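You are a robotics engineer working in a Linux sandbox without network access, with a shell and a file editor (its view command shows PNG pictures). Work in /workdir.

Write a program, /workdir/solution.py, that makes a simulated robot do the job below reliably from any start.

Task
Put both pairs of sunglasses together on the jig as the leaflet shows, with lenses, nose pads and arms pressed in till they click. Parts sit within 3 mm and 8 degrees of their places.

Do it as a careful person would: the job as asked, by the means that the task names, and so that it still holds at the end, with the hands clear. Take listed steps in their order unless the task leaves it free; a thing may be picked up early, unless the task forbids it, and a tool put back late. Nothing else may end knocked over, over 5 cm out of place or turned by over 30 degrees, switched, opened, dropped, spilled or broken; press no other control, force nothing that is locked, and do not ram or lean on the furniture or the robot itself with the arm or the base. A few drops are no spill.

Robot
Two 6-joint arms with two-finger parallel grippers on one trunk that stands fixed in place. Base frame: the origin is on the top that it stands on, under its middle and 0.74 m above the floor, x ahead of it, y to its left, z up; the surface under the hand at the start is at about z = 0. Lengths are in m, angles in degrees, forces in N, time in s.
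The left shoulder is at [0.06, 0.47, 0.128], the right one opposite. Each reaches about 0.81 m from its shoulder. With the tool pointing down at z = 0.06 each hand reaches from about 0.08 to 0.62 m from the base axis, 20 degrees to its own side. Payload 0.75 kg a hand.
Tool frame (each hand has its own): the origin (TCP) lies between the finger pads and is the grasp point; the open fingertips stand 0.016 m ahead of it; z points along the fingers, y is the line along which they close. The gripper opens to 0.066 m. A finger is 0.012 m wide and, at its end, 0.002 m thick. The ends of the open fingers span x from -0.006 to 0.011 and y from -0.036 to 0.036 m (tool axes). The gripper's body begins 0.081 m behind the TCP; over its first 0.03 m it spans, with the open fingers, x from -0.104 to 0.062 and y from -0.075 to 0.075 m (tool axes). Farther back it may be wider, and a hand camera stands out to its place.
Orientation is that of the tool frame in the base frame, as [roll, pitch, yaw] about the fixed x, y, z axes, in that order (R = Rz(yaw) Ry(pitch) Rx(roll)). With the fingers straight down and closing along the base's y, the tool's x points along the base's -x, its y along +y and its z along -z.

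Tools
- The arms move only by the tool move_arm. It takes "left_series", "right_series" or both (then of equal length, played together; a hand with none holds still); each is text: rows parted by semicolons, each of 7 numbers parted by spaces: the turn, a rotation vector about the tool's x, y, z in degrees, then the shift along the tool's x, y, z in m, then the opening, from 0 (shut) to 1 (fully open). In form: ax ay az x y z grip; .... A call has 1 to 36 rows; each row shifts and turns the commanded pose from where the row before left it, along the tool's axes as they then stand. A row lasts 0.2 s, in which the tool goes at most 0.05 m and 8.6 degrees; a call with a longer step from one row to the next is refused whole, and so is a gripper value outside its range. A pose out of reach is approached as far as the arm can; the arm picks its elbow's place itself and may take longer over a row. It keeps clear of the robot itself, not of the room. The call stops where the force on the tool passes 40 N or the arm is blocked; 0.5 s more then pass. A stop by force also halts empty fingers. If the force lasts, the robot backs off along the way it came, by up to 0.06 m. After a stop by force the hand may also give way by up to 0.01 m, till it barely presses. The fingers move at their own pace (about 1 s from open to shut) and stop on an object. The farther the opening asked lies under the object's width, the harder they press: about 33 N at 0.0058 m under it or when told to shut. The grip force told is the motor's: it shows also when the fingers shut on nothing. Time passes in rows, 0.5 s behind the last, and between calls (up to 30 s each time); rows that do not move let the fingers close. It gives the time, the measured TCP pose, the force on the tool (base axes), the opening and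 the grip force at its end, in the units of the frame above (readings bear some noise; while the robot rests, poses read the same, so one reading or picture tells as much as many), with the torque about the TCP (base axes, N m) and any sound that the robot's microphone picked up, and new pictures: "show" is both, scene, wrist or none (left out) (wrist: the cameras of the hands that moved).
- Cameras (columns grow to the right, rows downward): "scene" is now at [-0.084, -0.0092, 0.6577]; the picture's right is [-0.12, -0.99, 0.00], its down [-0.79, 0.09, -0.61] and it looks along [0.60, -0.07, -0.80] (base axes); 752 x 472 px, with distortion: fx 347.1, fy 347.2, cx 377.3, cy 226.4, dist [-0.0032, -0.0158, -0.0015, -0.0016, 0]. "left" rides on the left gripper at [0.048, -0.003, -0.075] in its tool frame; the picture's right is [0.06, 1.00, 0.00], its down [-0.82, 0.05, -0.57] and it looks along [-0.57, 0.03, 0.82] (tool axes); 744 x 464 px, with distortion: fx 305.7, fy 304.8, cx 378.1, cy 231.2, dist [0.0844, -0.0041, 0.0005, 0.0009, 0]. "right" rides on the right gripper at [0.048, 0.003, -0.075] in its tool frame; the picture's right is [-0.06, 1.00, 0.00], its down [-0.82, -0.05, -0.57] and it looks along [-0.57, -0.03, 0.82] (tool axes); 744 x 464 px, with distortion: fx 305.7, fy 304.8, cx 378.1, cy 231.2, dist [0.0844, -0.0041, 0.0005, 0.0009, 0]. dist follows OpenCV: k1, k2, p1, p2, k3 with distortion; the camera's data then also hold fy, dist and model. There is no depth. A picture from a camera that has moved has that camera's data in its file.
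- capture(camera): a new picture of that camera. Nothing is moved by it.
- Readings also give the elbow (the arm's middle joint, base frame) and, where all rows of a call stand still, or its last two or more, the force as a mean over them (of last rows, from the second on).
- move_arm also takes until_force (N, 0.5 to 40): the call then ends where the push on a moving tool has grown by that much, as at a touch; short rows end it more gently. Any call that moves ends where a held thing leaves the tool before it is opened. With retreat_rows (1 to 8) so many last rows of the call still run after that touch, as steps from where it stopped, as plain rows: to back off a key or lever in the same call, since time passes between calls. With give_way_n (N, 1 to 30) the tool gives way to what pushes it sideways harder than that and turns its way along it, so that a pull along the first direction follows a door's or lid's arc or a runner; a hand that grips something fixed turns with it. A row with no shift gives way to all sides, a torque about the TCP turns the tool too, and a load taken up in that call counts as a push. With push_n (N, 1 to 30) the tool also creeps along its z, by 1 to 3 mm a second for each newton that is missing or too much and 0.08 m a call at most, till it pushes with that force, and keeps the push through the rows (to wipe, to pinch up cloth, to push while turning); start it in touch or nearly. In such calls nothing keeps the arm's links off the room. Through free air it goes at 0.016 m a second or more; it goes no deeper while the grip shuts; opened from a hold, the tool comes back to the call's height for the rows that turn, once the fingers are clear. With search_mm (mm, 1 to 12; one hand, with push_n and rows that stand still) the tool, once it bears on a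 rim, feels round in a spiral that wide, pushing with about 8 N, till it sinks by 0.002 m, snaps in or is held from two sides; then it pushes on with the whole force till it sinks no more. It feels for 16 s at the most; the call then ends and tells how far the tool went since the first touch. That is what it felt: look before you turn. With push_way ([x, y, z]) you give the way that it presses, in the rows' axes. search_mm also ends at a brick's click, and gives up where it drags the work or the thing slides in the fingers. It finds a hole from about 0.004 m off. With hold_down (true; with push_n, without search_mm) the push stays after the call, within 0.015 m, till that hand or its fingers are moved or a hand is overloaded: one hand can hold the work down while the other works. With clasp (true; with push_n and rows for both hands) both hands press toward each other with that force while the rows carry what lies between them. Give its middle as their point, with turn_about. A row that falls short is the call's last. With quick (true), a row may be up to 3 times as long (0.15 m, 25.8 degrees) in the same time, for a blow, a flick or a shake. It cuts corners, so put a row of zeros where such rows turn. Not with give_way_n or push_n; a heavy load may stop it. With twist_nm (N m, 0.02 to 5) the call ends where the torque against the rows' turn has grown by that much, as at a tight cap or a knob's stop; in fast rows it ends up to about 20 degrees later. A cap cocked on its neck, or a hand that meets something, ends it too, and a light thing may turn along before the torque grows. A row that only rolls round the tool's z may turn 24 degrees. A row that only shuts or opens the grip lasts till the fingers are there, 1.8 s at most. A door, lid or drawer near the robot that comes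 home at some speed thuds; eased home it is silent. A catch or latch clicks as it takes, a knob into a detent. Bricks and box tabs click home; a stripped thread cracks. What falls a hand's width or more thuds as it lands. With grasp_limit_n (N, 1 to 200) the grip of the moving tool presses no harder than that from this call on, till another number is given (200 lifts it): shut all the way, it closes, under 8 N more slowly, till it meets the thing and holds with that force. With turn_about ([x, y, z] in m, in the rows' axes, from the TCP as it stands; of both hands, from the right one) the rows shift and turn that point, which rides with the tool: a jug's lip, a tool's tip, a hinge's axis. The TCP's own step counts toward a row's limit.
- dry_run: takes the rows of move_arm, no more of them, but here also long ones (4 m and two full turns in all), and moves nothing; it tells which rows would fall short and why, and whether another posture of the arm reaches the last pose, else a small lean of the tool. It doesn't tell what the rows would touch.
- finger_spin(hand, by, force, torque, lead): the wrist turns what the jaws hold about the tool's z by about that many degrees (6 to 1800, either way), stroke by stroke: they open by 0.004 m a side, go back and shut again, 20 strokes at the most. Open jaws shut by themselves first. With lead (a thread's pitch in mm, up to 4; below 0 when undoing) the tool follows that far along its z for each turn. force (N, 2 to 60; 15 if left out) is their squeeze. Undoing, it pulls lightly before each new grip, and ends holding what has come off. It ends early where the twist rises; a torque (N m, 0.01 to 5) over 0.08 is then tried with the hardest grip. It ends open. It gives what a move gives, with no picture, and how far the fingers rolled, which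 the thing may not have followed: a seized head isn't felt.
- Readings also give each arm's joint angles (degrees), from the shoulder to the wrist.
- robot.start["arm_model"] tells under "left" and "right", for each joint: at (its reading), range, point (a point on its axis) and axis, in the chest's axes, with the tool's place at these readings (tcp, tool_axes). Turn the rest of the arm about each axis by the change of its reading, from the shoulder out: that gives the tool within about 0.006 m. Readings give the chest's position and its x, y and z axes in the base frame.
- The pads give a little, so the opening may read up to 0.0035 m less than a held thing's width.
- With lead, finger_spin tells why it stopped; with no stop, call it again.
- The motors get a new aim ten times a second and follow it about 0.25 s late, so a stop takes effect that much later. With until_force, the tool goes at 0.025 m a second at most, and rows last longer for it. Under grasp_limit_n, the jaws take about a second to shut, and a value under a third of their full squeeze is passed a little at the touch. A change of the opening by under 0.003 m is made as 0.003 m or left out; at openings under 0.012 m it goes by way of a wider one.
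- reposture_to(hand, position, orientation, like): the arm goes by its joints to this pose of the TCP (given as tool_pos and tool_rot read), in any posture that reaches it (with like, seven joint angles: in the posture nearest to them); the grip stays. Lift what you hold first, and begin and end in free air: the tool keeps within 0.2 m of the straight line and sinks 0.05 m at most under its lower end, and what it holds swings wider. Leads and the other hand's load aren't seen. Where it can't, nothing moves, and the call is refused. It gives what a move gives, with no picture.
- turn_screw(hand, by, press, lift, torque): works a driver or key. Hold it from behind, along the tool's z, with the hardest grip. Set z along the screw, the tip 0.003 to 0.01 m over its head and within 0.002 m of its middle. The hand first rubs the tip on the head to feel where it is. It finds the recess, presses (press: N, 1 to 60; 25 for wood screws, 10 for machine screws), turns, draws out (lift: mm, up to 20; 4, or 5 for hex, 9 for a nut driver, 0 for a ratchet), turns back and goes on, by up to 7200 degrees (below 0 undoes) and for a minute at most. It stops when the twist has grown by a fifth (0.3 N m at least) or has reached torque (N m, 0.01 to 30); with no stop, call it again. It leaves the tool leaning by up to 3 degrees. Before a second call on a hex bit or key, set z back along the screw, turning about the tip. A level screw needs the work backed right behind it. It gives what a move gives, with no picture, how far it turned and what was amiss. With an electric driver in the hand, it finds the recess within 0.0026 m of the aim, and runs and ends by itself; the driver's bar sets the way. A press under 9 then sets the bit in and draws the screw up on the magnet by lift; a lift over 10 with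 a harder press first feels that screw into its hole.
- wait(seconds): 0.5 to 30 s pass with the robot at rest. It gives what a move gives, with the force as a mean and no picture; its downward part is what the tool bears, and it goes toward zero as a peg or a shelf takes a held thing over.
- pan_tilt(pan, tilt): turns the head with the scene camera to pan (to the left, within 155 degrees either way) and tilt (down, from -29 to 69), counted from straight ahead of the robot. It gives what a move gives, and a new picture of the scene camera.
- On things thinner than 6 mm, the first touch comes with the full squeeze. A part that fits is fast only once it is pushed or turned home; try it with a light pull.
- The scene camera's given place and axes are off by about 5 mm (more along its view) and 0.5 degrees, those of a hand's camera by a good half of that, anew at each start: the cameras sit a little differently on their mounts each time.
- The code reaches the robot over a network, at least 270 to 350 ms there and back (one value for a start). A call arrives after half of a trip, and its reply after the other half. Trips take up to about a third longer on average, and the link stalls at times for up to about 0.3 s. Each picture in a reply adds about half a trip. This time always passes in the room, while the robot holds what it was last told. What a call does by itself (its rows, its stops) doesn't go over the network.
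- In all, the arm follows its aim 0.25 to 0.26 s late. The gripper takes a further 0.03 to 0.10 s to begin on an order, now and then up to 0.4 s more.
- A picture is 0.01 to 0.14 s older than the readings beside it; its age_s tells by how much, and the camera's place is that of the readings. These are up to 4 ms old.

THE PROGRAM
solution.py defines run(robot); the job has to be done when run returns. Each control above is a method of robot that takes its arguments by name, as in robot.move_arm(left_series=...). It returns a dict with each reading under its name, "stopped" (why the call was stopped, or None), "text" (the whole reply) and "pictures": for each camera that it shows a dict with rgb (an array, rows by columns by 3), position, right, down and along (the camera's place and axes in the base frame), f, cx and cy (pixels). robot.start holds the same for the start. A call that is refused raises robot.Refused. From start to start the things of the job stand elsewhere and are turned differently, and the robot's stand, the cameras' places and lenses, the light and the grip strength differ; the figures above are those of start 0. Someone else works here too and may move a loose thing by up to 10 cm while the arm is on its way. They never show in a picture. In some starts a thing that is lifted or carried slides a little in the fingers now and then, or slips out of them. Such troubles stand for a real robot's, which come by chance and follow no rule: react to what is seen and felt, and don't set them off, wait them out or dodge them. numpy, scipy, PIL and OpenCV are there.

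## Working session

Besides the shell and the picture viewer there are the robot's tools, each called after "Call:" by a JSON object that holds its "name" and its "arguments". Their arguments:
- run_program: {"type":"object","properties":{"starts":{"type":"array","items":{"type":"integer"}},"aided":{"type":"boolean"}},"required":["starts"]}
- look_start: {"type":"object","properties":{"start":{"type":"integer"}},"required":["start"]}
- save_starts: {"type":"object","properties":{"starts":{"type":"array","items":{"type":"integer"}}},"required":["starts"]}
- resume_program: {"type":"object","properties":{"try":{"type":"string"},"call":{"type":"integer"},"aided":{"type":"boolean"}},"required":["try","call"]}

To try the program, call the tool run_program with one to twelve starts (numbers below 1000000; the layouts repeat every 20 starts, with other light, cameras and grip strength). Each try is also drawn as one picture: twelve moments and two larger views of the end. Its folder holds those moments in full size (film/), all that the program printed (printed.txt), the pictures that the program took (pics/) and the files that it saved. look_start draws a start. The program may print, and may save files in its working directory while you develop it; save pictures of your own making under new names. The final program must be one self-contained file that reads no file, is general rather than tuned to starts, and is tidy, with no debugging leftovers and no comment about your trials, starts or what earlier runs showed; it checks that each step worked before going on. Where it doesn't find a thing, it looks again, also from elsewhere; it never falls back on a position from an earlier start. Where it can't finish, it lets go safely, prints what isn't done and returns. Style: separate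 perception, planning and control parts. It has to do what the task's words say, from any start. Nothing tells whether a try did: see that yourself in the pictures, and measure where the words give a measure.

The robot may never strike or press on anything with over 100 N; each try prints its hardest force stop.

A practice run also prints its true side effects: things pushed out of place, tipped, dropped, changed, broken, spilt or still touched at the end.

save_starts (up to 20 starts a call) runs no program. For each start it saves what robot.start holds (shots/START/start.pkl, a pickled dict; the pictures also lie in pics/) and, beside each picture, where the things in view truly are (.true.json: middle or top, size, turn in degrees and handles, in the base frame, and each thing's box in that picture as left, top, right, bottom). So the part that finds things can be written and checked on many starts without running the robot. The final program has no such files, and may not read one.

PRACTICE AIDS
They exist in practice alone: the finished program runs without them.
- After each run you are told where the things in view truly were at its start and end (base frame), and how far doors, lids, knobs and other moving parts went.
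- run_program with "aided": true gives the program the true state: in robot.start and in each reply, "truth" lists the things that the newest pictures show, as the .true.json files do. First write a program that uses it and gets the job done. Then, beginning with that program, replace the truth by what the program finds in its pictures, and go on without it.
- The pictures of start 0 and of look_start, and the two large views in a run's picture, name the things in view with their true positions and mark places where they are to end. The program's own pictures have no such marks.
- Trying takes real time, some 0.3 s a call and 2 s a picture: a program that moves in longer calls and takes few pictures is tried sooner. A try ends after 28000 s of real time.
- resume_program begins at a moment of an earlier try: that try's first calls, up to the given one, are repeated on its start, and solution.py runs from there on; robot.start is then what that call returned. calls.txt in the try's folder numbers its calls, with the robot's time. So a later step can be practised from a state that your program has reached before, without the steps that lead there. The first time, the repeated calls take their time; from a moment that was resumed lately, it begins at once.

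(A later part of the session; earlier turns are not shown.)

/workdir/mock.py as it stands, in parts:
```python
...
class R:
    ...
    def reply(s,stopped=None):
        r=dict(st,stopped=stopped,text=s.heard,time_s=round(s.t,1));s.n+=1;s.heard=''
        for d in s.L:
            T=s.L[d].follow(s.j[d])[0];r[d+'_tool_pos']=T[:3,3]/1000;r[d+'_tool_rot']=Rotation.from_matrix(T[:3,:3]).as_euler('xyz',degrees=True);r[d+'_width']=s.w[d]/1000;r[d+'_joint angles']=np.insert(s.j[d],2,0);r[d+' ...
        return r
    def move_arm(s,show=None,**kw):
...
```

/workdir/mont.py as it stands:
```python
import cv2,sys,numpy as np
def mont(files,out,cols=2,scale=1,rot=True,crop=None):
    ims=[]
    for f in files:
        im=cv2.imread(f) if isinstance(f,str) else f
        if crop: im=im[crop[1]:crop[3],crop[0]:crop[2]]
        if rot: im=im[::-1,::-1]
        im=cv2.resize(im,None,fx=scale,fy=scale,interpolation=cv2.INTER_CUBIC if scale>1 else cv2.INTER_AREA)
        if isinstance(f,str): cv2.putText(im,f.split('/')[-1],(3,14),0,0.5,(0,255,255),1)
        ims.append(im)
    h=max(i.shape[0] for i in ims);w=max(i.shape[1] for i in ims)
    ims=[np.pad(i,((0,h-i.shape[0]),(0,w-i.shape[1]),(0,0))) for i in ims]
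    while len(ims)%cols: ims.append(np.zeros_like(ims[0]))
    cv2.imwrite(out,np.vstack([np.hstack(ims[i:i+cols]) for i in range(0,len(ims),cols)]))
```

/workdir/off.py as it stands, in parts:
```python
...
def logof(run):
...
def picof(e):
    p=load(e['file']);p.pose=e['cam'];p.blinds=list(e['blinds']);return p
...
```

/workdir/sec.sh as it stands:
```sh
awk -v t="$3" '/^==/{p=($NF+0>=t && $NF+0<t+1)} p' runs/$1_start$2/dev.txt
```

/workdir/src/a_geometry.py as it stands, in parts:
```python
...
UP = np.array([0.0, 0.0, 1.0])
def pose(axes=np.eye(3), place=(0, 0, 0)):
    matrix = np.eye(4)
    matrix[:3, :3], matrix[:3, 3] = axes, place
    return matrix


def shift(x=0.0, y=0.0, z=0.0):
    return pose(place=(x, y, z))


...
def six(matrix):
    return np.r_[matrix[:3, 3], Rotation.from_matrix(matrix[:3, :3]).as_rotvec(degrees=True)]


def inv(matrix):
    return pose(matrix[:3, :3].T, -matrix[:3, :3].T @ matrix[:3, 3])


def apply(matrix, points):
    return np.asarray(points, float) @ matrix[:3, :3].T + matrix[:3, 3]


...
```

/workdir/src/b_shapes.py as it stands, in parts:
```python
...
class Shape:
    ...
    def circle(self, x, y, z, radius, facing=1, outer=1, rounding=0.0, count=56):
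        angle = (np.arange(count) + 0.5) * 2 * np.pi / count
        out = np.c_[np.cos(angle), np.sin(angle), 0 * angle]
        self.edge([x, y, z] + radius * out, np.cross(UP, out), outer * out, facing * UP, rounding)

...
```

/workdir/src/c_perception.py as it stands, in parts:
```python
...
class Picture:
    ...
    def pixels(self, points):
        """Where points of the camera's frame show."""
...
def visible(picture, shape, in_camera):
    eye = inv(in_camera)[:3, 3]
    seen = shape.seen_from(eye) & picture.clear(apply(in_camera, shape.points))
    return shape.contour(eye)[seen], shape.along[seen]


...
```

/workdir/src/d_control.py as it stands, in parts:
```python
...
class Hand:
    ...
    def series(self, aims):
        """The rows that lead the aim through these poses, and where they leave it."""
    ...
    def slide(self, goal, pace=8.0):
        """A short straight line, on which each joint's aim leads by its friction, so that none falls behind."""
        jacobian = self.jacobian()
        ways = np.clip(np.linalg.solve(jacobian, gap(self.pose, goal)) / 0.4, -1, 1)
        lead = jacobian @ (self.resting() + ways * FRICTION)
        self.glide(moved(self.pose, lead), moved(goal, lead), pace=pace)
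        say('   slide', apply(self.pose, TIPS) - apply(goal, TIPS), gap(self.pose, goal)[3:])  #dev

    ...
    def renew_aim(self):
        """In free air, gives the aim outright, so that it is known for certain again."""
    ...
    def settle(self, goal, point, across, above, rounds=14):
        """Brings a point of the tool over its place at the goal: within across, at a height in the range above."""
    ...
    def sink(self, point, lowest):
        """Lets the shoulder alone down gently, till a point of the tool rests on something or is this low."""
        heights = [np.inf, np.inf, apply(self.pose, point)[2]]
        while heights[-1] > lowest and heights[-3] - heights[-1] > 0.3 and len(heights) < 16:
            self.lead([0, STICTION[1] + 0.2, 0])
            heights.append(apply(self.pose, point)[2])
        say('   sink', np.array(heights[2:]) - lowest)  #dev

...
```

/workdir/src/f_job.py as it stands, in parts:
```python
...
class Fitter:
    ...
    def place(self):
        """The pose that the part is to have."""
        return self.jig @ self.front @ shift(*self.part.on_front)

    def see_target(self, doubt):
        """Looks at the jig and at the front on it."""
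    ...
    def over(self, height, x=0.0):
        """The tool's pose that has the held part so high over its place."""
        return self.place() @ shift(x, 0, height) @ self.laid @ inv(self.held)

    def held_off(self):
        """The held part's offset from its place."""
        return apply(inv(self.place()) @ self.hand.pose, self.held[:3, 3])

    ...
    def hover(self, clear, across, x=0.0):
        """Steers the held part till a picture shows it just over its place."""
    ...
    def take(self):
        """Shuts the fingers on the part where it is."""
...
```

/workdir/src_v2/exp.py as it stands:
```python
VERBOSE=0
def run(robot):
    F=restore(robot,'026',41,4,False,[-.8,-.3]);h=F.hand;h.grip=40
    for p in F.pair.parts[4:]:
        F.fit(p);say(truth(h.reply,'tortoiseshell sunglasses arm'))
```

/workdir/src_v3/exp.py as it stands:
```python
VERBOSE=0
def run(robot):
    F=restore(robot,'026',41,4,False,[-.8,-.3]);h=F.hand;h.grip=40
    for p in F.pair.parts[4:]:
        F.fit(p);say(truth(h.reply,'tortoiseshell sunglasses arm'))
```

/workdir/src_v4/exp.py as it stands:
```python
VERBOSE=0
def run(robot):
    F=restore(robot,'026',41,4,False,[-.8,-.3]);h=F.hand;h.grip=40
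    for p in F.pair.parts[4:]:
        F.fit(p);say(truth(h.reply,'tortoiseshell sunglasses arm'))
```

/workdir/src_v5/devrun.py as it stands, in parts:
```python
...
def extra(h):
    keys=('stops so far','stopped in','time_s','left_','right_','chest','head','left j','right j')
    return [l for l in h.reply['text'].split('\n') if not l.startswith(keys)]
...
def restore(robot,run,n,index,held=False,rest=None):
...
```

View /workdir/pics/a.png

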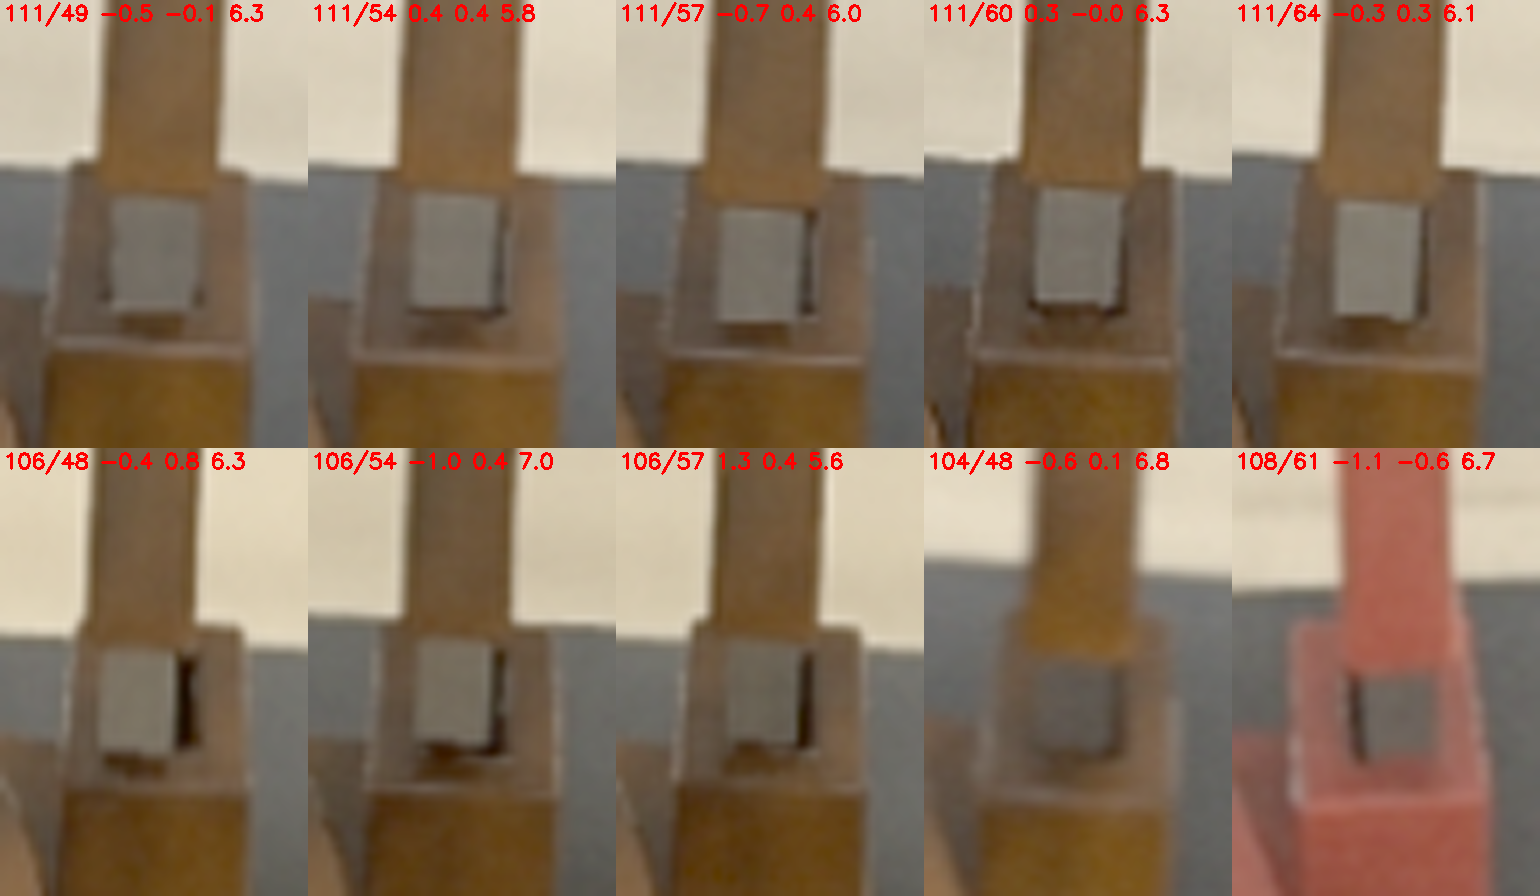

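```bash
cd /workdir && cat mock.py && cat src/devrun.py && cat off.py && cat rep.py && cat mk.sh
```

```text
"""Smoke test: a perfect arm, perception that returns its guess, and random faults (argument 2)."""
import sys,os,pickle,random,numpy as np
k=int(sys.argv[1]);FAULT=float(sys.argv[2]) if len(sys.argv)>2 else 0;random.seed(int(sys.argv[3]) if len(sys.argv)>3 else 0)
os.makedirs('/tmp/mock',exist_ok=True);os.chdir('/tmp/mock');os.system('rm -f *')
G={};exec(open('/workdir/solution.py').read(),G);globals().update({n:G[n] for n in 'pose step six inv gap moved Linkage JOINTS SAG Rotation Fit'.split()})
st=pickle.load(open(f'/workdir/shots/{k}/start.pkl','rb'))
class R:
    class Refused(Exception): pass
    start=st
    def __init__(s):
        s.L={d:Linkage(st,d) for d in('left','right')};s.j={d:s.L[d].at.copy() for d in s.L};s.aim={d:s.L[d].tool for d in s.L};s.w={d:66. for d in s.L};s.t=0;s.n=0;s.heard=''
    def go(s,d):
        j=s.j[d]+SAG
        for _ in range(20):
            T,J=s.L[d].follow(j);c=np.linalg.solve(J,gap(T,s.aim[d]));j=j+c/max(abs(c).max()/10,1)
            if abs(c).max()<.01:break
        s.j[d]=j-SAG
    def reply(s,stopped=None):
        r=dict(st,stopped=stopped,text=s.heard,time_s=round(s.t,1));s.n+=1;s.heard=''
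        for d in s.L:
            T=s.L[d].follow(s.j[d])[0];r[d+'_tool_pos']=T[:3,3]/1000;r[d+'_tool_rot']=Rotation.from_matrix(T[:3,:3]).as_euler('xyz',degrees=True);r[d+'_width']=s.w[d]/1000;r[d+'_joint angles']=np.insert(s.j[d],2,0);r[d+'_contact_force']=[0,0,0]
        return r
    def move_arm(s,show=None,**kw):
        for d in s.L:
            if d+'_series' in kw:
                rows=[list(map(float,x.split())) for x in kw[d+'_series'].split(';')];assert len(rows)<=36
                for x in rows:
                    assert np.linalg.norm(x[:3])<8.6 and np.linalg.norm(x[3:6])<.05 and 0<=x[6]<=1,x
                    s.aim[d]=s.aim[d]@step(np.r_[1000*np.array(x[3:6]),x[:3]]);s.w[d]=66*x[6];s.t+=.2;s.go(d)
        s.t+=.9
        return s.reply('mock stop' if random.random()<FAULT/10 else None)
    def dry_run(s,**kw): return dict(text='every row is in reach')
    def capture(s,camera): return s.reply()
    def pan_tilt(s,**kw): return s.reply()
    def wait(s,seconds): return s.reply()
    def reposture_to(s,hand,position,orientation,like):
        s.aim[hand]=pose(Rotation.from_euler('xyz',orientation,degrees=True).as_matrix(),1000*np.array(position));s.go(hand);return s.reply()
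r=R();real={n:G[n] for n in('refine','locate')}
fit=lambda g:Fit(g,.2,20) if random.random()<FAULT else Fit(g,.95,200)
G['refine']=lambda p,sh,g,*a,**k:real['refine'](p,sh,g,*a,**k) if p.size[0]==752 else fit(g)
G['locate']=lambda p,sh,g,*a,**k:fit(g@G['shift'](*(np.random.randn(2)*3*(random.random()<3*FAULT)))) if len(sh.points)<170 else fit(g)
G['in_fingers']=lambda p,sh,tool,held,sp:[fit(tool@held)]*2
G['camera_mount']=lambda p,t,o:(step([48,0,-75,-26.5,-28.7,90.5]),1.)
G['note']=lambda *a:None;G['trace']=lambda *a:None
P0=G['Picture'];cache={}
def Pic(d):
    import copy
    if id(d) not in cache: cache[id(d)]=P0(d)
    p=copy.copy(cache[id(d)]);p.blinds=[];return p
G['Picture']=Pic
G['Fitter'].holds=lambda s:random.random()>FAULT/3
b0=G['Hand'].bear
def bear(s,point,force,hold=3):
    if np.linalg.norm(force)>10 and random.random()>5*FAULT: r.heard='heard: snap'
    return b0(s,point,force,hold)
G['Hand'].bear=bear
G['run'](r);print('calls',r.n,'time',round(r.t))


import pickle
np.set_printoptions(precision=2,suppress=True,linewidth=170)
def say(*a):
    with open('dev.txt','a') as f: print(*a,file=f)
def extra(h):
    keys=('stops so far','stopped in','time_s','left_','right_','chest','head','left j','right j')
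    return [l for l in h.reply['text'].split('\n') if not l.startswith(keys)]
LOG=[]
def note(name,pic,shape,fit,guess,hand):
    n=getattr(pic,'n',None)
    if n is None: n=pic.n=note.n=getattr(note,'n',0)+1
    say('  %3d %-6s %.2f %3d'%(n,name,fit.share,fit.count),six(inv(guess)@fit.pose))
    LOG.append(dict(n=n,name=name,shape=dict(shape.__dict__),pose=fit.pose,guess=guess,cam=pic.pose,blinds=list(pic.blinds),side=hand.side,tool=hand.pose,opening=hand.opening,time=hand.reply['time_s'],key=int(pic.rgb[::7,::7].astype(int).sum()),truth=hand.reply.get('truth')))
    with open('log.pkl','ab') as f: pickle.dump(LOG[-1],f)
def trace(h):
    if hasattr(h,'aim'):
        with open('trace.pkl','ab') as f: pickle.dump(dict(t=h.reply['time_s'],side=h.side,aim=h.aim,pose=h.pose,joints=h.joints,force=h.force,moment=h.reply[h.side+'_moment'],rest=h.rest.copy(),lead=h.lead_now(),strain=h.strain(),opening=h.opening),f)
def truth(r,name):
    return [(t.get('name'),np.round(1000*np.array(t.get('middle',t.get('centre',t.get('top',[0,0,0])))),1)) for t in r.get('truth',[]) if name in t.get('name','')]
def restore(robot,run,n,index,held=False,rest=None):
    import glob
    L=[]
    with open(glob.glob(f'/workdir/runs/{run}*')[0]+'/log.pkl','rb') as f:
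        while 1:
            try: L.append(pickle.load(f))
            except EOFError: break
    L=[e for e in L if e['n']<=n];side=L[-1]['side']
    last=lambda name:[e for e in L if e['name']==name and e['side']==side][-1]
    h=Hand(robot,side);h.mount=inv(L[-1]['tool'])@L[-1]['cam']
    pairs=[Pair("tortoiseshell",130,1),Pair("coral",220,-1)];parts=pairs[0].parts+pairs[1].parts
    for p in parts[:index]: p.state='mounted'
    F=Fitter(h,pairs[index//6],pairs,last('board')['pose'],last('jig')['pose']);F.part=parts[index]
    if index%6: F.front=inv(F.jig)@last('front')['pose']
    if held: e=last('held');F.held=F.gripped=inv(e['tool'])@e['pose'];F.part.state='held';h.grip=0
    if rest is not None: h.rest[1:3]=rest
    F.bearings=True;h.renew_aim()
    return F
VERBOSE=0
for _f in ['a_geometry','b_shapes','c_perception','dev']: exec(open(f'/workdir/src/{_f}.py').read())
import time,glob,sys,os
from mont import mont
def pk(f):
    d,w=pickle.load(open(f,'rb'));p=Picture.__new__(Picture);p.__dict__.update(d)
    p.smooth=cv2.GaussianBlur(p.rgb.astype(np.float32),(0,0),0.7);p.size=np.array(p.rgb.shape[1::-1]);p.directions=edge_directions(p.smooth)
    return p,w
def logof(run):
    d=glob.glob(f'/workdir/runs/{run}*')[0];L=[]
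    with open(d+'/log.pkl','rb') as f:
        while 1:
            try: L.append(pickle.load(f))
            except EOFError: break
    kf=d+'/keys.pkl'
    if not os.path.exists(kf): pickle.dump({int(cv2.imread(f)[::7,::7].astype(int).sum()):f for f in glob.glob(d+'/pics/*.png')},open(kf,'wb'))
    K=pickle.load(open(kf,'rb'))
    for e in L: e['file']=K.get(e['key']);s=Shape();s.__dict__.update(e['shape']);e['shape']=s
    return L
def picof(e):
    p=load(e['file']);p.pose=e['cam'];p.blinds=list(e['blinds']);return p
def show(run,ns,out='pics/a.png',cols=3,k=1,crop=None,gamma=.8,dots=True):
    L=logof(run);ims=[]
    for n in ns:
        es=[e for e in L if e['n']==n];p=picof(es[0]);im=cv2.resize((255*(p.rgb[...,::-1]/255.)**gamma).astype(np.uint8),None,fx=k,fy=k,interpolation=cv2.INTER_CUBIC)
        for e in es*dots:
            p.blinds=e['blinds'];c=inv(p.pose)@e['pose'];P,T=visible(p,e['shape'],c)
            col={'board':(0,255,0),'jig':(0,255,0),'held':(0,255,255),'placed':(255,0,255)}.get(e['name'],(255,255,0))
            for u in p.pixels(apply(c,P)): cv2.circle(im,tuple(int(v) for v in np.round(((u+.5)*k-.5)*16)),10,col,-1,cv2.LINE_AA,4)
        im=im[::-1,::-1]
        if crop: im=im[int(crop[1]*k):int(crop[3]*k),int(crop[0]*k):int(crop[2]*k)]
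        im=np.ascontiguousarray(im);cv2.putText(im,str(n),(3,16),0,.6,(0,255,255),2);ims.append(im)
    mont(ims,out,cols,1,False)

def traceof(run):
    d=glob.glob(f'/workdir/runs/{run}*')[0];L=[]
    with open(d+'/trace.pkl','rb') as f:
        while 1:
            try: L.append(pickle.load(f))
            except EOFError: break
    return L
import sys,glob,re
# brief report of runs
W=int(sys.argv[2]) if len(sys.argv)>2 else 260
for d in sorted(glob.glob(f'runs/{sys.argv[1]}*')):
    T=open(d+'/dev.txt').read().split('\n');out=[];cur=None
    for l in T:
        if l.startswith('=='): w=l.split();cur=[w[1][0]+'-'+w[2]+'@'+w[-1].split('.')[0]];out.append(cur)
        elif cur is None: continue
        elif l.startswith('   off ') and 'seen' not in l: cur.append('o('+','.join('%.1f'%float(x) for x in re.findall(r'-?[\d.]+',l[7:]))+')')
        elif l.startswith('   push'): last=l.split()[1]
        elif l.startswith('!!'): cur.append('snap' if l.endswith("None ['heard: snap']") else '!'+l[3:90])
        elif l.startswith('   ->') and 'held' not in l: cur.append(l.split()[1])
        elif 'SLID' in l: 
            v=[float(x) for x in re.findall(r'-?[\d.]+(?:e-?\d+)?',l[l.index('['):])];cur.append('S(%.1f,%.0f)'%(sum(x*x for x in v[:3])**.5,sum(x*x for x in v[3:])**.5))
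        elif l[:1].isalpha(): cur.append("<"+l.split(': ')[-1][:40]+">")
        elif 'round' in l: cur.append('R')
    print(d)
    for c in out:
        t=" ".join(c)
        if not re.fullmatch(r'\S+ (S\S+ )*(o\S+ )?(laid )?(snap )?mounted',t): print("  ",t[:W])
cd /workdir/src && cat a_geometry.py b_shapes.py c_perception.py d_control.py e_planning.py f_job.py devrun.py ${1:-/dev/null} > ../solution.py
```

```bash
cd /workdir && python rep.py 040 330; grep -l search_mm runs/*/calls.txt 2>/dev/null | head; ls runs | tail -30
```

```text
runs/040_start102
   t-nose@340 o(0.2,0.8,3.6) o(0.1,1.3,1.4) snap mounted
   c-front@9 !855.8 stopped in row 4 (right hand): the held thing left the tool; the commanded pose i <the held thing left the tool; the comman> <the front is lost>
runs/040_start103
   t-arm@422 <the arm is not between the fingers> <the arm is lost>
   t-arm@485 <the board is not where it was> R <the jig is not where it was> R <the jig is not where it was> R <the board is not where it was>
   c-front@9 <the front is not where it was>
runs/040_start104
   t-arm@459 o(-0.6,-0.1,6.4) o(-0.2,0.5,0.7) snap mounted
   t-arm@587 o(-1.0,-1.2,7.4) S(0.3,1) o(-0.6,0.7,1.5) snap mounted
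   c-front@9 !788.5 stopped in row 1 (right hand): the held thing left the tool; the commanded pose i <the held thing left the tool; the comman> <the front is lost>
runs/040_start106
   t-arm@478 o(-0.0,0.9,6.3) o(-0.8,0.3,6.7) o(-0.2,0.5,6.7) o(2.2,-2.6,1.7) snap mounted
   c-lens@1061 S(1.1,25) laid laid snap mounted
   c-nose@1363 o(-0.2,-0.4,3.7) S(2.1,1) o(-0.1,-0.5,1.6) snap mounted
runs/040_start108
   t-front@4 !66.3 stopped in row 3 (left hand): the held thing left the tool; the commanded pose is  <the held thing left the tool; the comman> <the front is lost>
   c-arm@553 o(-0.2,-0.7,6.7) o(-0.1,-1.2,0.9) snap mounted
runs/040_start109
   t-nose@394 <the nose pad is not where it was>
   t-arm@430 <the jig is not where it was> R <the jig is not where it was> R S(13.0,17) <the jig is not where it was> R S(9.8,8) <the jig is not where it was>
   c-arm@947 !1022.4 None ["right hand out of reach, approached as far as the arm can: row 7 (row 7:  <a pose is out of reach> !1024.5 None ["right hand out of reach, approached as far as the arm can: row 1 (row 1:  !1031.3 stopped in row 14 (right hand): the held thing left the tool; the commanded pose <the held thing left the too
   c-arm@1047 <the board is not where it was> R <the board is not where it was> R <the board is not where it was> R <the board is not where it was>
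runs/040_start111
   t-arm@443 o(0.0,-0.5,6.1) o(0.8,0.3,6.0) o(-0.4,-0.0,5.8) o(1.2,0.2,5.8) o(-0.3,0.3,5.9) o(1.7,1.0,1.1) snap mounted
   t-arm@745 o(1.1,-0.7,6.7) o(1.2,0.4,6.2) o(0.8,-0.1,7.0) o(0.0,1.4,2.2) o(2.4,0.6,5.5) o(0.5,-0.3,6.4) o(3.2,1.5,6.4) S(2.8,1) o(0.3,0.9,1.9) S(6.9,7) S(4.9,4) S(3.3,2) o(-0.8,0.9,1.9) laid loose <the arm is not where it was>
   c-front@7 <the front is not where it was>
runs/040_start114
   c-front@9 !693.4 None ["right hand out of reach, approached as far as the arm can: row 2 (row 2: t <a pose is out of reach> !711.5 None ["right hand out of reach, approached as far as the arm can: row 2 (row 2: t <a pose is out of reach> !729.2 None ["right hand out of reach, approached as far as the arm can: row 2 (row 2: t <a 
036_start102
036_start103
036_start104
036_start106
036_start108
036_start109
036_start111
036_start112
036_start114
036_start115
037_start102
037_start103
037_start104
037_start106
037_start108
037_start109
037_start111
037_start112
037_start114
037_start115
038_start4
039_start4
040_start102
040_start103
040_start104
040_start106
040_start108
040_start109
040_start111
040_start114
```

```bash
cd /workdir && head -5 runs/040_start111/calls.txt; grep -l "search" runs/*/calls.txt runs/*/printed.txt src*/*.py 2>/dev/null | head -20; sh sec.sh 040 111 443 | cut -c1-170 | head -80
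```

```text
1 1.3 s move_arm
2 2.4 s move_arm
3 3.6 s move_arm
4 5.5 s move_arm
5 6.5 s move_arm
src/c_perception.py
src/d_control.py
src_v1/c_perception.py
src_v2/c_perception.py
src_v3/c_perception.py
src_v4/c_perception.py
src_v5/c_perception.py
src_v5/d_control.py
== tortoiseshell arm [ 13.05 -65.55   3.55] 443.4
   plan [19.  1.  0.  0.]
   41 board  0.94 343 [-4.44  2.24  0.14  0.11  0.35  0.7 ]
   41 part   0.92 134 [-0.33 -0.06  0.02  0.02 -0.08 -0.  ]
   42 board  0.91 312 [-0.81 -3.28 -1.   -0.24  0.58 -0.38]
   42 part   0.86 121 [-0.31 -0.04 -0.02 -0.01 -0.44  0.07]
   settle 1 2s [ 0.73 -0.99] 0.71 [-0.1  -0.22 -0.08] [-0.04  0.04]
   settle 1 2s [0.12 0.19] 1.22 [-0.14  0.18 -0.08] [0.02 0.07]
   43 board  0.91 262 [-0.06 -2.1  -0.3  -0.22  0.05 -0.18]
   43 part   0.99 109 [ 0.42 -0.09  0.01 -0.06  0.63  0.15]
   settle 8 28s [0.02 0.09] -0.16 [ 0.27  0.03 -0.31] [ 0.11 -0.08]
   grip 4.1000000000000005 [ 0.69 -0.48  0.09  0.09 -0.05 -0.58] [-1.4   0.85 -0.08 -0.3  -0.3  -0.01]
   44 held   1.00 122 [-1.41  0.13 -0.6   0.11  0.72  0.04]
   -> held 496.8
   45 held   0.99 122 [ 0.49 -0.08 -0.71 -0.07 -0.42  0.08]
   45 jig    0.78 658 [-1.04 -6.15  2.67 -0.53  0.88 -0.54]
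   45 front  0.80 489 [-0.11 -0.02  0.07 -0.02  0.13 -0.03]
   46 held   0.99 122 [ 0.48  0.04 -0.73  0.01 -0.43  0.03]
   46 jig    0.79 403 [ 0.22  2.04 -0.45  0.09  0.24  0.03]
   46 front  0.79 310 [-0.12 -0.05  0.14 -0.07  0.27 -0.02]
   settle 4 8s [0.1  0.49] 0.37 [-0.25  0.04  0.38] [-0.28 -0.03]
   47 held   0.99 123 [ 0.99  0.03 -0.91  0.04 -1.42  0.08]
   47 jig    0.77 284 [-0.75  0.74 -0.31 -0.04  0.04 -0.25]
   47 front  0.78 215 [-0.34 -0.18  0.24 -0.09  0.45 -0.49]
   47 socket 0.80  35 [-0.25  0.02 -0.08 -0.   -0.   -0.  ]
   miss [-2.06  1.03] 0.76
   settle 8 30s [ 0.06 -0.06] 0.79 [-0.05  0.23  0.3 ] [-0.37 -0.22]
   48 held   0.99 123 [ 1.    0.04 -0.92  0.05 -1.44  0.09]
   48 jig    0.72 289 [ 0.27  0.38  0.04 -0.13 -0.12 -0.14]
   48 front  0.80 232 [-0.48 -0.31  0.39 -0.09  0.6  -0.54]
   48 socket 0.76  35 [-0.25  0.02 -0.08  0.   -0.   -0.  ]
   miss [0.14 0.25] 0.74
   sink [5.64 2.88 2.81 2.83]
   off [ 0.04 -0.51  6.12]
   49 held   0.99 124 [ 0.89  0.12 -0.91  0.14 -1.31  0.05]
   49 jig    0.74 311 [ 0.24 -0.36 -0.15  0.54  0.43  0.62]
   49 front  0.79 236 [-0.2  -0.16  0.29 -0.06  0.76 -0.56]
   49 socket 0.71  34 [-0.36  0.19 -0.14  0.   -0.    0.  ]
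   off seen [-0.47 -0.13  6.31]
   settle 1 2s [0.4  0.14] -0.02 [ 0.52 -0.29  0.05] [-0.36 -0.19]
   50 held   0.99 122 [-0.34 -0.12 -0.05 -0.13  1.51  0.05]
   50 jig    0.72 296 [ 0.34  0.39  0.23 -0.47 -0.5  -0.46]
   50 front  0.77 229 [-0.26 -0.15  0.26 -0.12  0.87 -0.24]
   50 socket 0.64  29 [-0.13  0.14 -0.06  0.   -0.    0.  ]
   miss [1.43 0.88] 0.93
   settle 4 11s [ 0.14 -0.07] 0.90 [ 0.11 -0.17 -0.05] [-0.48 -0.06]
   51 held   1.00 122 [ 0.81 -0.1  -0.47 -0.1  -0.89  0.06]
   51 jig    0.74 273 [-0.99 -0.57 -0.36  0.07  0.16 -0.01]
   51 front  0.79 221 [-0.26 -0.17  0.28 -0.13  0.96 -0.16]
   51 socket 0.73  32 [-0.26  0.15 -0.09 -0.   -0.    0.  ]
   miss [-1.94 -0.65] 0.83
   settle 1 2s [0.05 0.28] 0.86 [-0.04  0.09 -0.12] [-0.45 -0.04]
   52 held   0.98 121 [ 1.02 -0.05 -0.77 -0.09 -0.19  0.05]
   52 jig    0.72 302 [ 1.21  0.37  0.22 -0.05 -0.16  0.02]
   52 front  0.80 241 [-0.31 -0.18  0.35 -0.14  1.06 -0.17]
   52 socket 0.69  34 [-0.25  0.12 -0.09  0.   -0.    0.  ]
   miss [0.8  0.91] 0.46
   settle 3 8s [-0.01 -0.09] 0.44 [-0.33 -0.06  0.18] [-0.35 -0.14]
   53 held   0.99 123 [ 1.03 -0.05 -0.76 -0.1  -0.18  0.06]
   53 jig    0.73 288 [-0.29 -0.05 -0.09  0.05  0.03  0.05]
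   53 front  0.79 225 [-0.4  -0.26  0.43 -0.15  1.12 -0.04]
   53 socket 0.69  31 [-0.36  0.07 -0.12  0.   -0.   -0.  ]
   miss [-0.46 -0.19] 0.59
   sink [5.49 2.74 2.67 2.67]
   off [0.79 0.32 5.97]
   54 held   0.99 123 [ 0.98 -0.05 -0.76 -0.1  -0.14  0.04]
   54 jig    0.73 303 [-0.19 -0.26  0.12  0.01  0.34 -0.04]
   54 front  0.79 234 [-0.45 -0.3   0.52 -0.05  1.15 -0.05]
   54 socket 0.51  25 [-0.04  0.3  -0.02  0.    0.   -0.  ]
   off seen [0.39 0.68 5.83]
   settle 1 2s [-0.38 -0.98] 0.06 [ 0.1  -0.08 -0.38] [-0.35 -0.1 ]
   55 held   0.99 121 [ 1.49  0.03 -0.97  0.02 -0.98  0.06]
   55 jig    0.76 291 [ 0.2   0.28 -0.01 -0.   -0.33  0.04]
   55 front  0.81 228 [-0.44 -0.3   0.47 -0.1   1.16  0.07]
   55 socket 0.77  34 [-0.3   0.17 -0.1   0.   -0.   -0.  ]
   miss [-2.22 -0.23] 0.46
   settle 5 23s [ 0.2  -0.09] 0.75 [ 0.24 -0.12 -0.47] [-0.41 -0.07]
   56 held   0.99 121 [ 1.47 -0.   -0.97 -0.   -0.97  0.05]
   56 jig    0.74 306 [ 0.27  0.08  0.21 -0.04 -0.01 -0.05]
   56 front  0.79 237 [-0.4  -0.26  0.46 -0.12  1.17  0.01]
```

```bash
cd /workdir && cat src/exp.py; python - <<'E'
exec(open('off.py').read())
for run,ns in (('040_start111',[49,54]),('040_start106',[48,54]),('040_start104',[48]),('040_start108',[61])):
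    L=logof(run);C=[l.split() for l in open(glob.glob(f'runs/{run}*')[0]+'/calls.txt')]
    for n in ns:
        e=[e for e in L if e['n']==n][0]
        print(run,n,e['time'],e['side'],[c for c in C if abs(float(c[1])-e['time'])<0.3])
E
```

```text
def run(robot):
    F=restore(robot,'040_start109',26,2,held=True);h=F.hand
    F.laid=turn(z=-120)
    goal=F.over(3.5);goal=backed(goal,standoff(goal,55,F.boxes(),F.obstacles()))
    print(h.joints,h.linkage.ranges.tolist())
    for corners in plan_ways(h.pose,goal,F.boxes(),h.linkage,F.obstacles()):
        t=robot.dry_run(**h.series(corners)[0])['text']
        print([apply(c,TIPS).round().astype(int).tolist()+[round(facing(c))] for c in corners],t[:260].replace('\n',' '))
040_start111 49 556.1 left [['274', '556.1', 's', 'move_arm']]
040_start111 54 592.8 left [['291', '592.8', 's', 'move_arm']]
040_start106 48 581.9 left [['290', '581.9', 's', 'move_arm']]
040_start106 54 681.0 left [['337', '681.0', 's', 'move_arm']]
040_start104 48 552.7 left [['284', '552.7', 's', 'move_arm']]
040_start108 61 651.4 right [['360', '651.4', 's', 'move_arm']]
```

```bash
cd /workdir && cat > src/exp.py <<'E'
def run(robot):
    run,n,index='040_start111',49,4
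    F=restore(robot,run,n,index,held=True);h=F.hand
    F.see_target(3);print('before',F.held_off())
    for x,y in ((1.2,0.8),):
        F.hover(8.2,0.8,x)
        h.sink(F.held[:3,3],F.place()[2,3]+3.3)
        F.see_target(3);print('rim',F.held_off())
        way=h.pose[:3,:3].T@-UP
        rows,_=h.series([h.aim]*2)
        r=robot.move_arm(**rows,push_n=12,search_mm=3,push_way=[float(v) for v in way]);h.take(r)
        print('\n'.join(extra(h)),r['time_s'],r['stopped'],h.force)
        h.aim=h.pose
        F.see_target(3);print('after',F.held_off(),six(inv(F.gripped)@F.held),six(F.front))
E
sh mk.sh exp.py
```

```text
(no output)
```

Call:
{"name": "resume_program", "arguments": {"try": "040_start111", "call": 274, "aided": true}}

```text
start 111: the program ran to its end; ended at 583 s after 11 calls; force stops 0; side effects: tortoise arm1 is still touched; picture: runs/041_start111/film.png
truly, at the start (base frame, m): tortoiseshell sunglasses front middle [0.31, 0.445, 0.026], turned -122.0 degrees; coral sunglasses front middle [0.173, -0.23, 0.026], turned -79.0 degrees; green lens middle [0.39, 0.455, 0.023], turned -122.0 degrees; green lens middle [0.337, 0.37, 0.023], turned -122.0 degrees; orange nose pad middle [0.363, 0.413, 0.025], turned -122.0 degrees; tortoiseshell sunglasses arm middle [0.419, 0.419, 0.08], turned -122.0 degrees; tortoiseshell sunglasses arm middle [0.382, 0.359, 0.08], turned -122.0 degrees; blue lens middle [0.225, -0.169, 0.023], turned -79.0 degrees; blue lens middle [0.245, -0.267, 0.023], turned -79.0 degrees; white nose pad middle [0.235, -0.218, 0.025], turned -79.0 degrees; coral sunglasses arm middle [0.271, -0.175, 0.08], turned -79.0 degrees; coral sunglasses arm middle [0.285, -0.243, 0.08], turned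 -79.0 degrees; tortoiseshell parts board middle [0.357, 0.417, 0.022], turned -122.0 degrees; camera middle [0.66, -0.37, 0.044], turned -75.0 degrees; coral parts board middle [0.227, -0.219, 0.022], turned -79.0 degrees; succulent middle [0.65, 0.6, 0.053], turned -75.0 degrees
truly, at the end (base frame, m): tortoiseshell sunglasses front middle [0.35, 0.185, 0.036], turned -91.0 degrees; coral sunglasses front middle [0.173, -0.23, 0.026], turned -79.0 degrees; green lens middle [0.351, 0.219, 0.035], turned 76.0 degrees; green lens middle [0.35, 0.152, 0.035], turned 102.0 degrees; orange nose pad middle [0.356, 0.185, 0.041], turned -92.0 degrees; tortoiseshell sunglasses arm middle [0.413, 0.418, 0.079], turned -123.0 degrees; tortoiseshell sunglasses arm middle [0.352, 0.12, 0.104], turned -91.0 degrees; blue lens middle [0.225, -0.169, 0.023], turned -79.0 degrees; blue lens middle [0.245, -0.267, 0.023], turned -79.0 degrees; white nose pad middle [0.235, -0.218, 0.025], turned -79.0 degrees; coral sunglasses arm middle [0.271, -0.175, 0.08], turned -79.0 degrees; coral sunglasses arm middle [0.285, -0.243, 0.08], turned -79.0 degrees; sunglasses jig middle [0.35, 0.1, 0.018], turned -90.0 degrees; leaflet middle [0.588, 0.046, 0.133], turned -106.0 degrees; tortoiseshell parts board middle [0.351, 0.417, 0.022], turned -123.0 degrees; coral parts board middle [0.227, -0.219, 0.022], turned -79.0 degrees
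before [-0.61 -0.14  6.42]
rim [1.54 0.27 0.7 ]
the left tool went since the first touch: [-0.0014, 0.0001, -0.0009]
heard: snap 581.1 stopped in row 2 (left hand): it sank and bears again, or is held from two sides; the commanded pose is now the measured one [-0.34 -0.4   9.31]
after [ 0.68 -0.03 -1.04] [-1.82  0.13 -0.11  0.21  0.99  0.11] [-0.44 85.02 29.88 -0.06  0.04 -0.17]
```

```bash
cd /workdir && cat > src/exp.py <<'E'
def run(robot):
    run,n,index='040_start111',49,4
    F=restore(robot,run,n,index,held=True);h=F.hand
    F.see_target(3);print('before',F.held_off())
    for x,y in ((0,1.2),(-1.5,0),(2.5,-1),(-1,-1),(0,0.7),(2,1.5)):
        h.settle(shift(y=y)@F.over(9,x),F.held[:3,3],0.6,(-0.5,2),rounds=6)
        F.see_target(3)
        h.settle(shift(y=y)@F.over(8.2,x),F.held[:3,3],0.5,(0,1.8),rounds=6)
        h.sink(F.held[:3,3],F.place()[2,3]+3.3)
        F.see_target(3);print('rim',F.held_off(),h.reply['time_s'])
        if F.held_off()[2]>4:
            way=h.pose[:3,:3].T@-UP
            rows,_=h.series([h.aim]*2)
            r=robot.move_arm(**rows,push_n=4,search_mm=3,push_way=[float(v) for v in way]);h.take(r)
            print('  ','\n'.join(extra(h)),r['time_s'],r['stopped'],h.force)
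            h.aim=h.pose
            F.see_target(3);print('   after',F.held_off(),six(inv(F.gripped)@F.held),six(F.front))
            if h.clicks: return
        h.slide(shift(z=10-F.held_off()[2])@h.pose,pace=3)
        h.renew_aim()
        F.see_target(3)
E
sh mk.sh exp.py
```

```text
(no output)
```

Call:
{"name": "resume_program", "arguments": {"try": "040_start111", "call": 274}}

```text
start 111: the program ran to its end; ended at 787 s after 93 calls; force stops 0; side effects: tortoise arm1 is still touched; picture: runs/042_start111/film.png
truly, at the start (base frame, m): tortoiseshell sunglasses front middle [0.31, 0.445, 0.026], turned -122.0 degrees; coral sunglasses front middle [0.173, -0.23, 0.026], turned -79.0 degrees; green lens middle [0.39, 0.455, 0.023], turned -122.0 degrees; green lens middle [0.337, 0.37, 0.023], turned -122.0 degrees; orange nose pad middle [0.363, 0.413, 0.025], turned -122.0 degrees; tortoiseshell sunglasses arm middle [0.419, 0.419, 0.08], turned -122.0 degrees; tortoiseshell sunglasses arm middle [0.382, 0.359, 0.08], turned -122.0 degrees; blue lens middle [0.225, -0.169, 0.023], turned -79.0 degrees; blue lens middle [0.245, -0.267, 0.023], turned -79.0 degrees; white nose pad middle [0.235, -0.218, 0.025], turned -79.0 degrees; coral sunglasses arm middle [0.271, -0.175, 0.08], turned -79.0 degrees; coral sunglasses arm middle [0.285, -0.243, 0.08], turned -79.0 degrees; tortoiseshell parts board middle [0.357, 0.417, 0.022], turned -122.0 degrees; camera middle [0.66, -0.37, 0.044], turned -75.0 degrees; coral parts board middle [0.227, -0.219, 0.022], turned -79.0 degrees; succulent middle [0.65, 0.6, 0.053], turned -75.0 degrees
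truly, at the end (base frame, m): tortoiseshell sunglasses front middle [0.349, 0.185, 0.036], turned -90.0 degrees; coral sunglasses front middle [0.173, -0.23, 0.026], turned -79.0 degrees; green lens middle [0.35, 0.219, 0.034], turned 76.0 degrees; green lens middle [0.349, 0.152, 0.034], turned 102.0 degrees; orange nose pad middle [0.355, 0.185, 0.041], turned -91.0 degrees; tortoiseshell sunglasses arm middle [0.413, 0.418, 0.079], turned -123.0 degrees; tortoiseshell sunglasses arm middle [0.365, 0.124, 0.117], turned -89.0 degrees; blue lens middle [0.225, -0.169, 0.023], turned -79.0 degrees; blue lens middle [0.245, -0.267, 0.023], turned -79.0 degrees; white nose pad middle [0.235, -0.218, 0.025], turned -79.0 degrees; coral sunglasses arm middle [0.271, -0.175, 0.08], turned -79.0 degrees; coral sunglasses arm middle [0.285, -0.243, 0.08], turned -79.0 degrees; sunglasses jig middle [0.35, 0.1, 0.018], turned -90.0 degrees; leaflet middle [0.588, 0.046, 0.133], turned -106.0 degrees; tortoiseshell parts board middle [0.351, 0.417, 0.022], turned -123.0 degrees; coral parts board middle [0.227, -0.219, 0.022], turned -79.0 degrees
before [-0.85 -0.08  6.32]
rim [1.05 1.56 6.51] 584.5
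   the left tool went since the first touch: [0.0098, 0.0035, -0.0076] 594.4 stopped in row 2 (left hand): it sank and bears again, or is held from two sides; the commanded pose is now the measured one [-0.47  0.29  5.91]
   after [10.85  7.05 -1.31] [-0.71 -0.1  -0.16 -0.09  0.06  0.03] [-0.64 84.9  29.91  0.21  0.22 -1.14]
rim [-1.82  0.49  6.12] 618.3
   the left tool went since the first touch: [0.0054, -0.0002, -0.0063] 625.8 stopped in row 2 (left hand): it sank and bears again, or is held from two sides; the commanded pose is now the measured one [-1.05  1.15  5.82]
   after [ 2.55 -0.06  0.14] [ 0.51  0.27 -0.03  0.28 -0.38  0.08] [ 0.04 85.31 29.85 -0.12  0.2   0.39]
rim [1.93 0.12 2.41] 658.2
rim [-1.78 -0.48  6.21] 689.0
   the left tool went since the first touch: [0.0057, 0.0002, -0.0063] 696.6 stopped in row 2 (left hand): it sank and bears again, or is held from two sides; the commanded pose is now the measured one [-1.22  1.04  5.57]
   after [ 2.55 -0.21  0.25] [ 0.38  0.24 -0.05  0.27 -0.31  0.04] [-0.14 85.27 29.87 -0.12  0.12  0.17]
rim [0.35 0.58 6.07] 729.2
   the left tool went since the first touch: [0.0014, -0.0018, -0.0062] 734.6 stopped in row 2 (left hand): it sank and bears again, or is held from two sides; the commanded pose is now the measured one [-2.04  2.82  5.59]
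   after [ 3.12  0.12 -0.09] [0.09 0.38 0.01 0.42 0.12 0.07] [-0.36 84.89 30.08  0.08  0.15 -0.45]
rim [3.45 3.61 6.13] 765.5
   the left tool went since the first touch: [0.009, 0.0063, -0.023] 777.7 stopped in row 2 (left hand): it sank and bears again, or is held from two sides; the commanded pose is now the measured one [-0.5   0.46  5.32]
   after [ 15.04   9.41 -16.1 ] [ 0.02 -0.2  -0.04 -0.14 -0.05  0.12] [-0.06 85.08 29.93  0.1   0.2  -0.6 ]
```

```bash
cd /workdir && cat runs/042_start111/dev.txt | grep -v "settle\|slide" | cut -c1-110 | sed -n 18,75p; cat > zoom.py <<'E'
exec(open('/workdir/off.py').read())
def zoom(items,out='pics/a.png',cols=5,k=9,w=19,up=42,dn=22,dots=False):
    ims=[]
    for run,n in items:
        L=logof(run);es={e['name']:e for e in L if e['n']==n};e=es['held'];p=picof(e)
        s=es.get('socket',e);c=p.pixels(apply(inv(p.pose)@s['pose'],[0,0,7]));x,y=np.round(c).astype(int)
        im=cv2.resize((255*(p.rgb[...,::-1]/255.)**.6).astype(np.uint8),None,fx=k,fy=k,interpolation=cv2.INTER_CUBIC)
        if dots:
            for f,col in ((e,(0,255,255)),(s,(255,255,0))):
                p.blinds=f['blinds'];cc=inv(p.pose)@f['pose'];P,T=visible(p,f['shape'],cc)
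                for u in p.pixels(apply(cc,P)): cv2.circle(im,tuple(int(v) for v in np.round(((u+.5)*k-.5)*16)),24,col,-1,cv2.LINE_AA,4)
        im=np.ascontiguousarray(im[(y-dn)*k:(y+up)*k,(x-w)*k:(x+w)*k][::-1,::-1])
        off=apply(inv(s['pose'])@e['pose'],[0,0,0]);cv2.putText(im,'%s/%d %.1f %.1f %.1f'%(run[-3:],n,*off),(3,16),0,.55,(0,0,255),2);ims.append(im)
    mont(ims,out,cols,1,False)
E
```

```text
    4 socket 0.90  43 [-0.28 -0.03 -0.09  0.   -0.   -0.  ]
    5 held   0.99 146 [ 0.38 -0.12 -0.1  -0.12 -0.53  0.1 ]
    5 jig    0.71 151 [ 1.1  -0.13 -0.44  0.   -0.46  0.63]
    5 front  0.84 131 [-0.28 -0.    0.08 -0.05 -0.   -0.61]
    5 socket 1.00  17 [-0.05  0.09 -0.02 -0.    0.    0.  ]
    6 held   0.91 133 [ 0.41 -0.07 -0.11 -0.09 -0.57  0.09]
    6 jig    0.77 319 [ 0.47 -0.15 -0.18 -0.   -0.39 -0.05]
    6 front  0.80 243 [-0.2  -0.14  0.1  -0.05  0.02 -0.45]
    6 socket 0.75  38 [-0.27  0.32 -0.09  0.   -0.   -0.  ]
   sink [5.82 2.97 2.9  2.9 ]
    7 held   0.91 133 [ 0.34 -0.08 -0.11 -0.09 -0.51  0.1 ]
    7 jig    0.73 324 [-0.04 -0.15  0.03  0.13 -0.09  0.06]
    7 front  0.80 247 [-0.19 -0.14  0.14  0.02  0.05 -0.4 ]
    7 socket 0.66  27 [-0.17  0.1  -0.06  0.   -0.   -0.  ]
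!! 625.8 stopped in row 2 (left hand): it sank and bears again, or is held from two sides; the commanded pose 
    8 held   0.83 123 [ 0.51  0.27 -0.03  0.28 -0.38  0.08]
    8 jig    0.67 285 [ 0.24  0.84 -0.41  0.53  0.28  0.63]
    8 front  0.69 209 [ 0.02  0.07 -0.09 -0.12  0.2   0.39]
    8 socket 0.84  36 [ 0.02  0.25 -0.06 -0.   -0.    0.  ]
    9 held   0.96 143 [ 0.07  0.05 -0.06  0.07 -0.13  0.11]
    9 jig    0.77 241 [-0.18 -0.35  0.55 -0.7  -0.26 -0.85]
    9 front  0.83 187 [-0.18  0.03 -0.09  0.    0.01  0.44]
    9 socket 1.00  47 [-0.37  0.04 -0.05  0.   -0.   -0.  ]
   10 held   0.91 135 [ 0.12 -0.1  -0.07 -0.11 -0.17  0.06]
   10 jig    0.80 279 [-1.33 -0.41  0.84 -0.49 -0.08 -0.7 ]
   10 front  0.85 225 [-0.25 -0.03  0.08  0.18  0.    0.58]
   10 socket 0.75  33 [-0.2   0.24 -0.06 -0.   -0.    0.  ]
   sink [ 5.72  3.23 -1.73]
   11 held   0.85 120 [ 0.16 -0.03 -0.09 -0.06 -0.23  0.01]
   11 jig    0.74 317 [ 0.84  0.33 -1.22  0.65 -0.04  0.88]
   11 front  0.80 250 [-0.07 -0.03  0.03 -0.02  0.1   0.23]
   11 socket 0.63  27 [-0.23  0.19 -0.1   0.   -0.    0.  ]
   12 held   0.91 136 [ 0.13 -0.09 -0.08 -0.1  -0.2   0.06]
   12 jig    0.72 295 [-0.4  -0.46  0.55 -0.42 -0.12 -0.49]
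   12 front  0.79 228 [-0.21 -0.12  0.11  0.08  0.05  0.13]
   12 socket 0.70  31 [-0.19  0.23 -0.08  0.   -0.   -0.  ]
   13 held   0.91 136 [ 0.15 -0.09 -0.08 -0.1  -0.2   0.04]
   13 jig    0.73 288 [-0.08  0.05  0.18  0.08 -0.28  0.  ]
   13 front  0.80 230 [-0.13 -0.04  0.05  0.11  0.12 -0.31]
   13 socket 0.82  36 [-0.38  0.03 -0.13  0.   -0.   -0.  ]
   sink [5.17 2.63 2.63 2.64]
   14 held   0.93 139 [ 0.09 -0.02 -0.08 -0.01 -0.16  0.03]
   14 jig    0.71 313 [ 0.43  0.25 -0.45  0.28  0.06  0.31]
   14 front  0.81 258 [-0.22 -0.14  0.17  0.14  0.11 -0.32]
   14 socket 0.72  31 [-0.22  0.15 -0.09 -0.   -0.    0.  ]
!! 696.6 stopped in row 2 (left hand): it sank and bears again, or is held from two sides; the commanded pose 
   15 held   0.84 125 [ 0.38  0.24 -0.05  0.27 -0.31  0.04]
   15 jig    0.71 299 [ 0.71  0.63 -0.47  0.73  1.08  1.2 ]
   15 front  0.79 247 [-0.01  0.01 -0.04 -0.12  0.13  0.17]
   15 socket 0.81  35 [-0.13  0.26 -0.09  0.   -0.   -0.  ]
   16 held   0.97 144 [-0.08  0.01 -0.07  0.05 -0.03  0.06]
   16 jig    0.82 257 [ 1.29  0.07 -0.26 -0.16 -0.41 -0.32]
   16 front  0.83 196 [-0.09 -0.01 -0.01 -0.12  0.09 -0.24]
   16 socket 0.91  42 [-0.53  0.07 -0.09  0.   -0.    0.  ]
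   17 held   0.92 137 [ 0.01 -0.09 -0.09 -0.07 -0.11  0.04]
   17 jig    0.76 295 [-1.71 -0.65  0.75 -0.65 -0.2  -0.91]
   17 front  0.81 233 [-0.11 -0.03  0.03  0.01  0.02 -0.11]
   17 socket 0.77  37 [-0.34  0.08 -0.11  0.   -0.   -0.  ]
```

```bash
cd /workdir && python - <<'E'
exec(open('zoom.py').read())
zoom([('042_start111',n) for n in (7,8,11,14,15)],k=8,w=19,up=24,dn=20,out='pics/b.png')
zoom([('042_start111',n) for n in (7,8,11,14,15)],k=8,w=19,up=24,dn=20,dots=True,out='pics/c.png')
cv2.imwrite('pics/a.png',np.vstack([cv2.imread('pics/b.png'),cv2.imread('pics/c.png')]))
E
```

```text
(no output)
```

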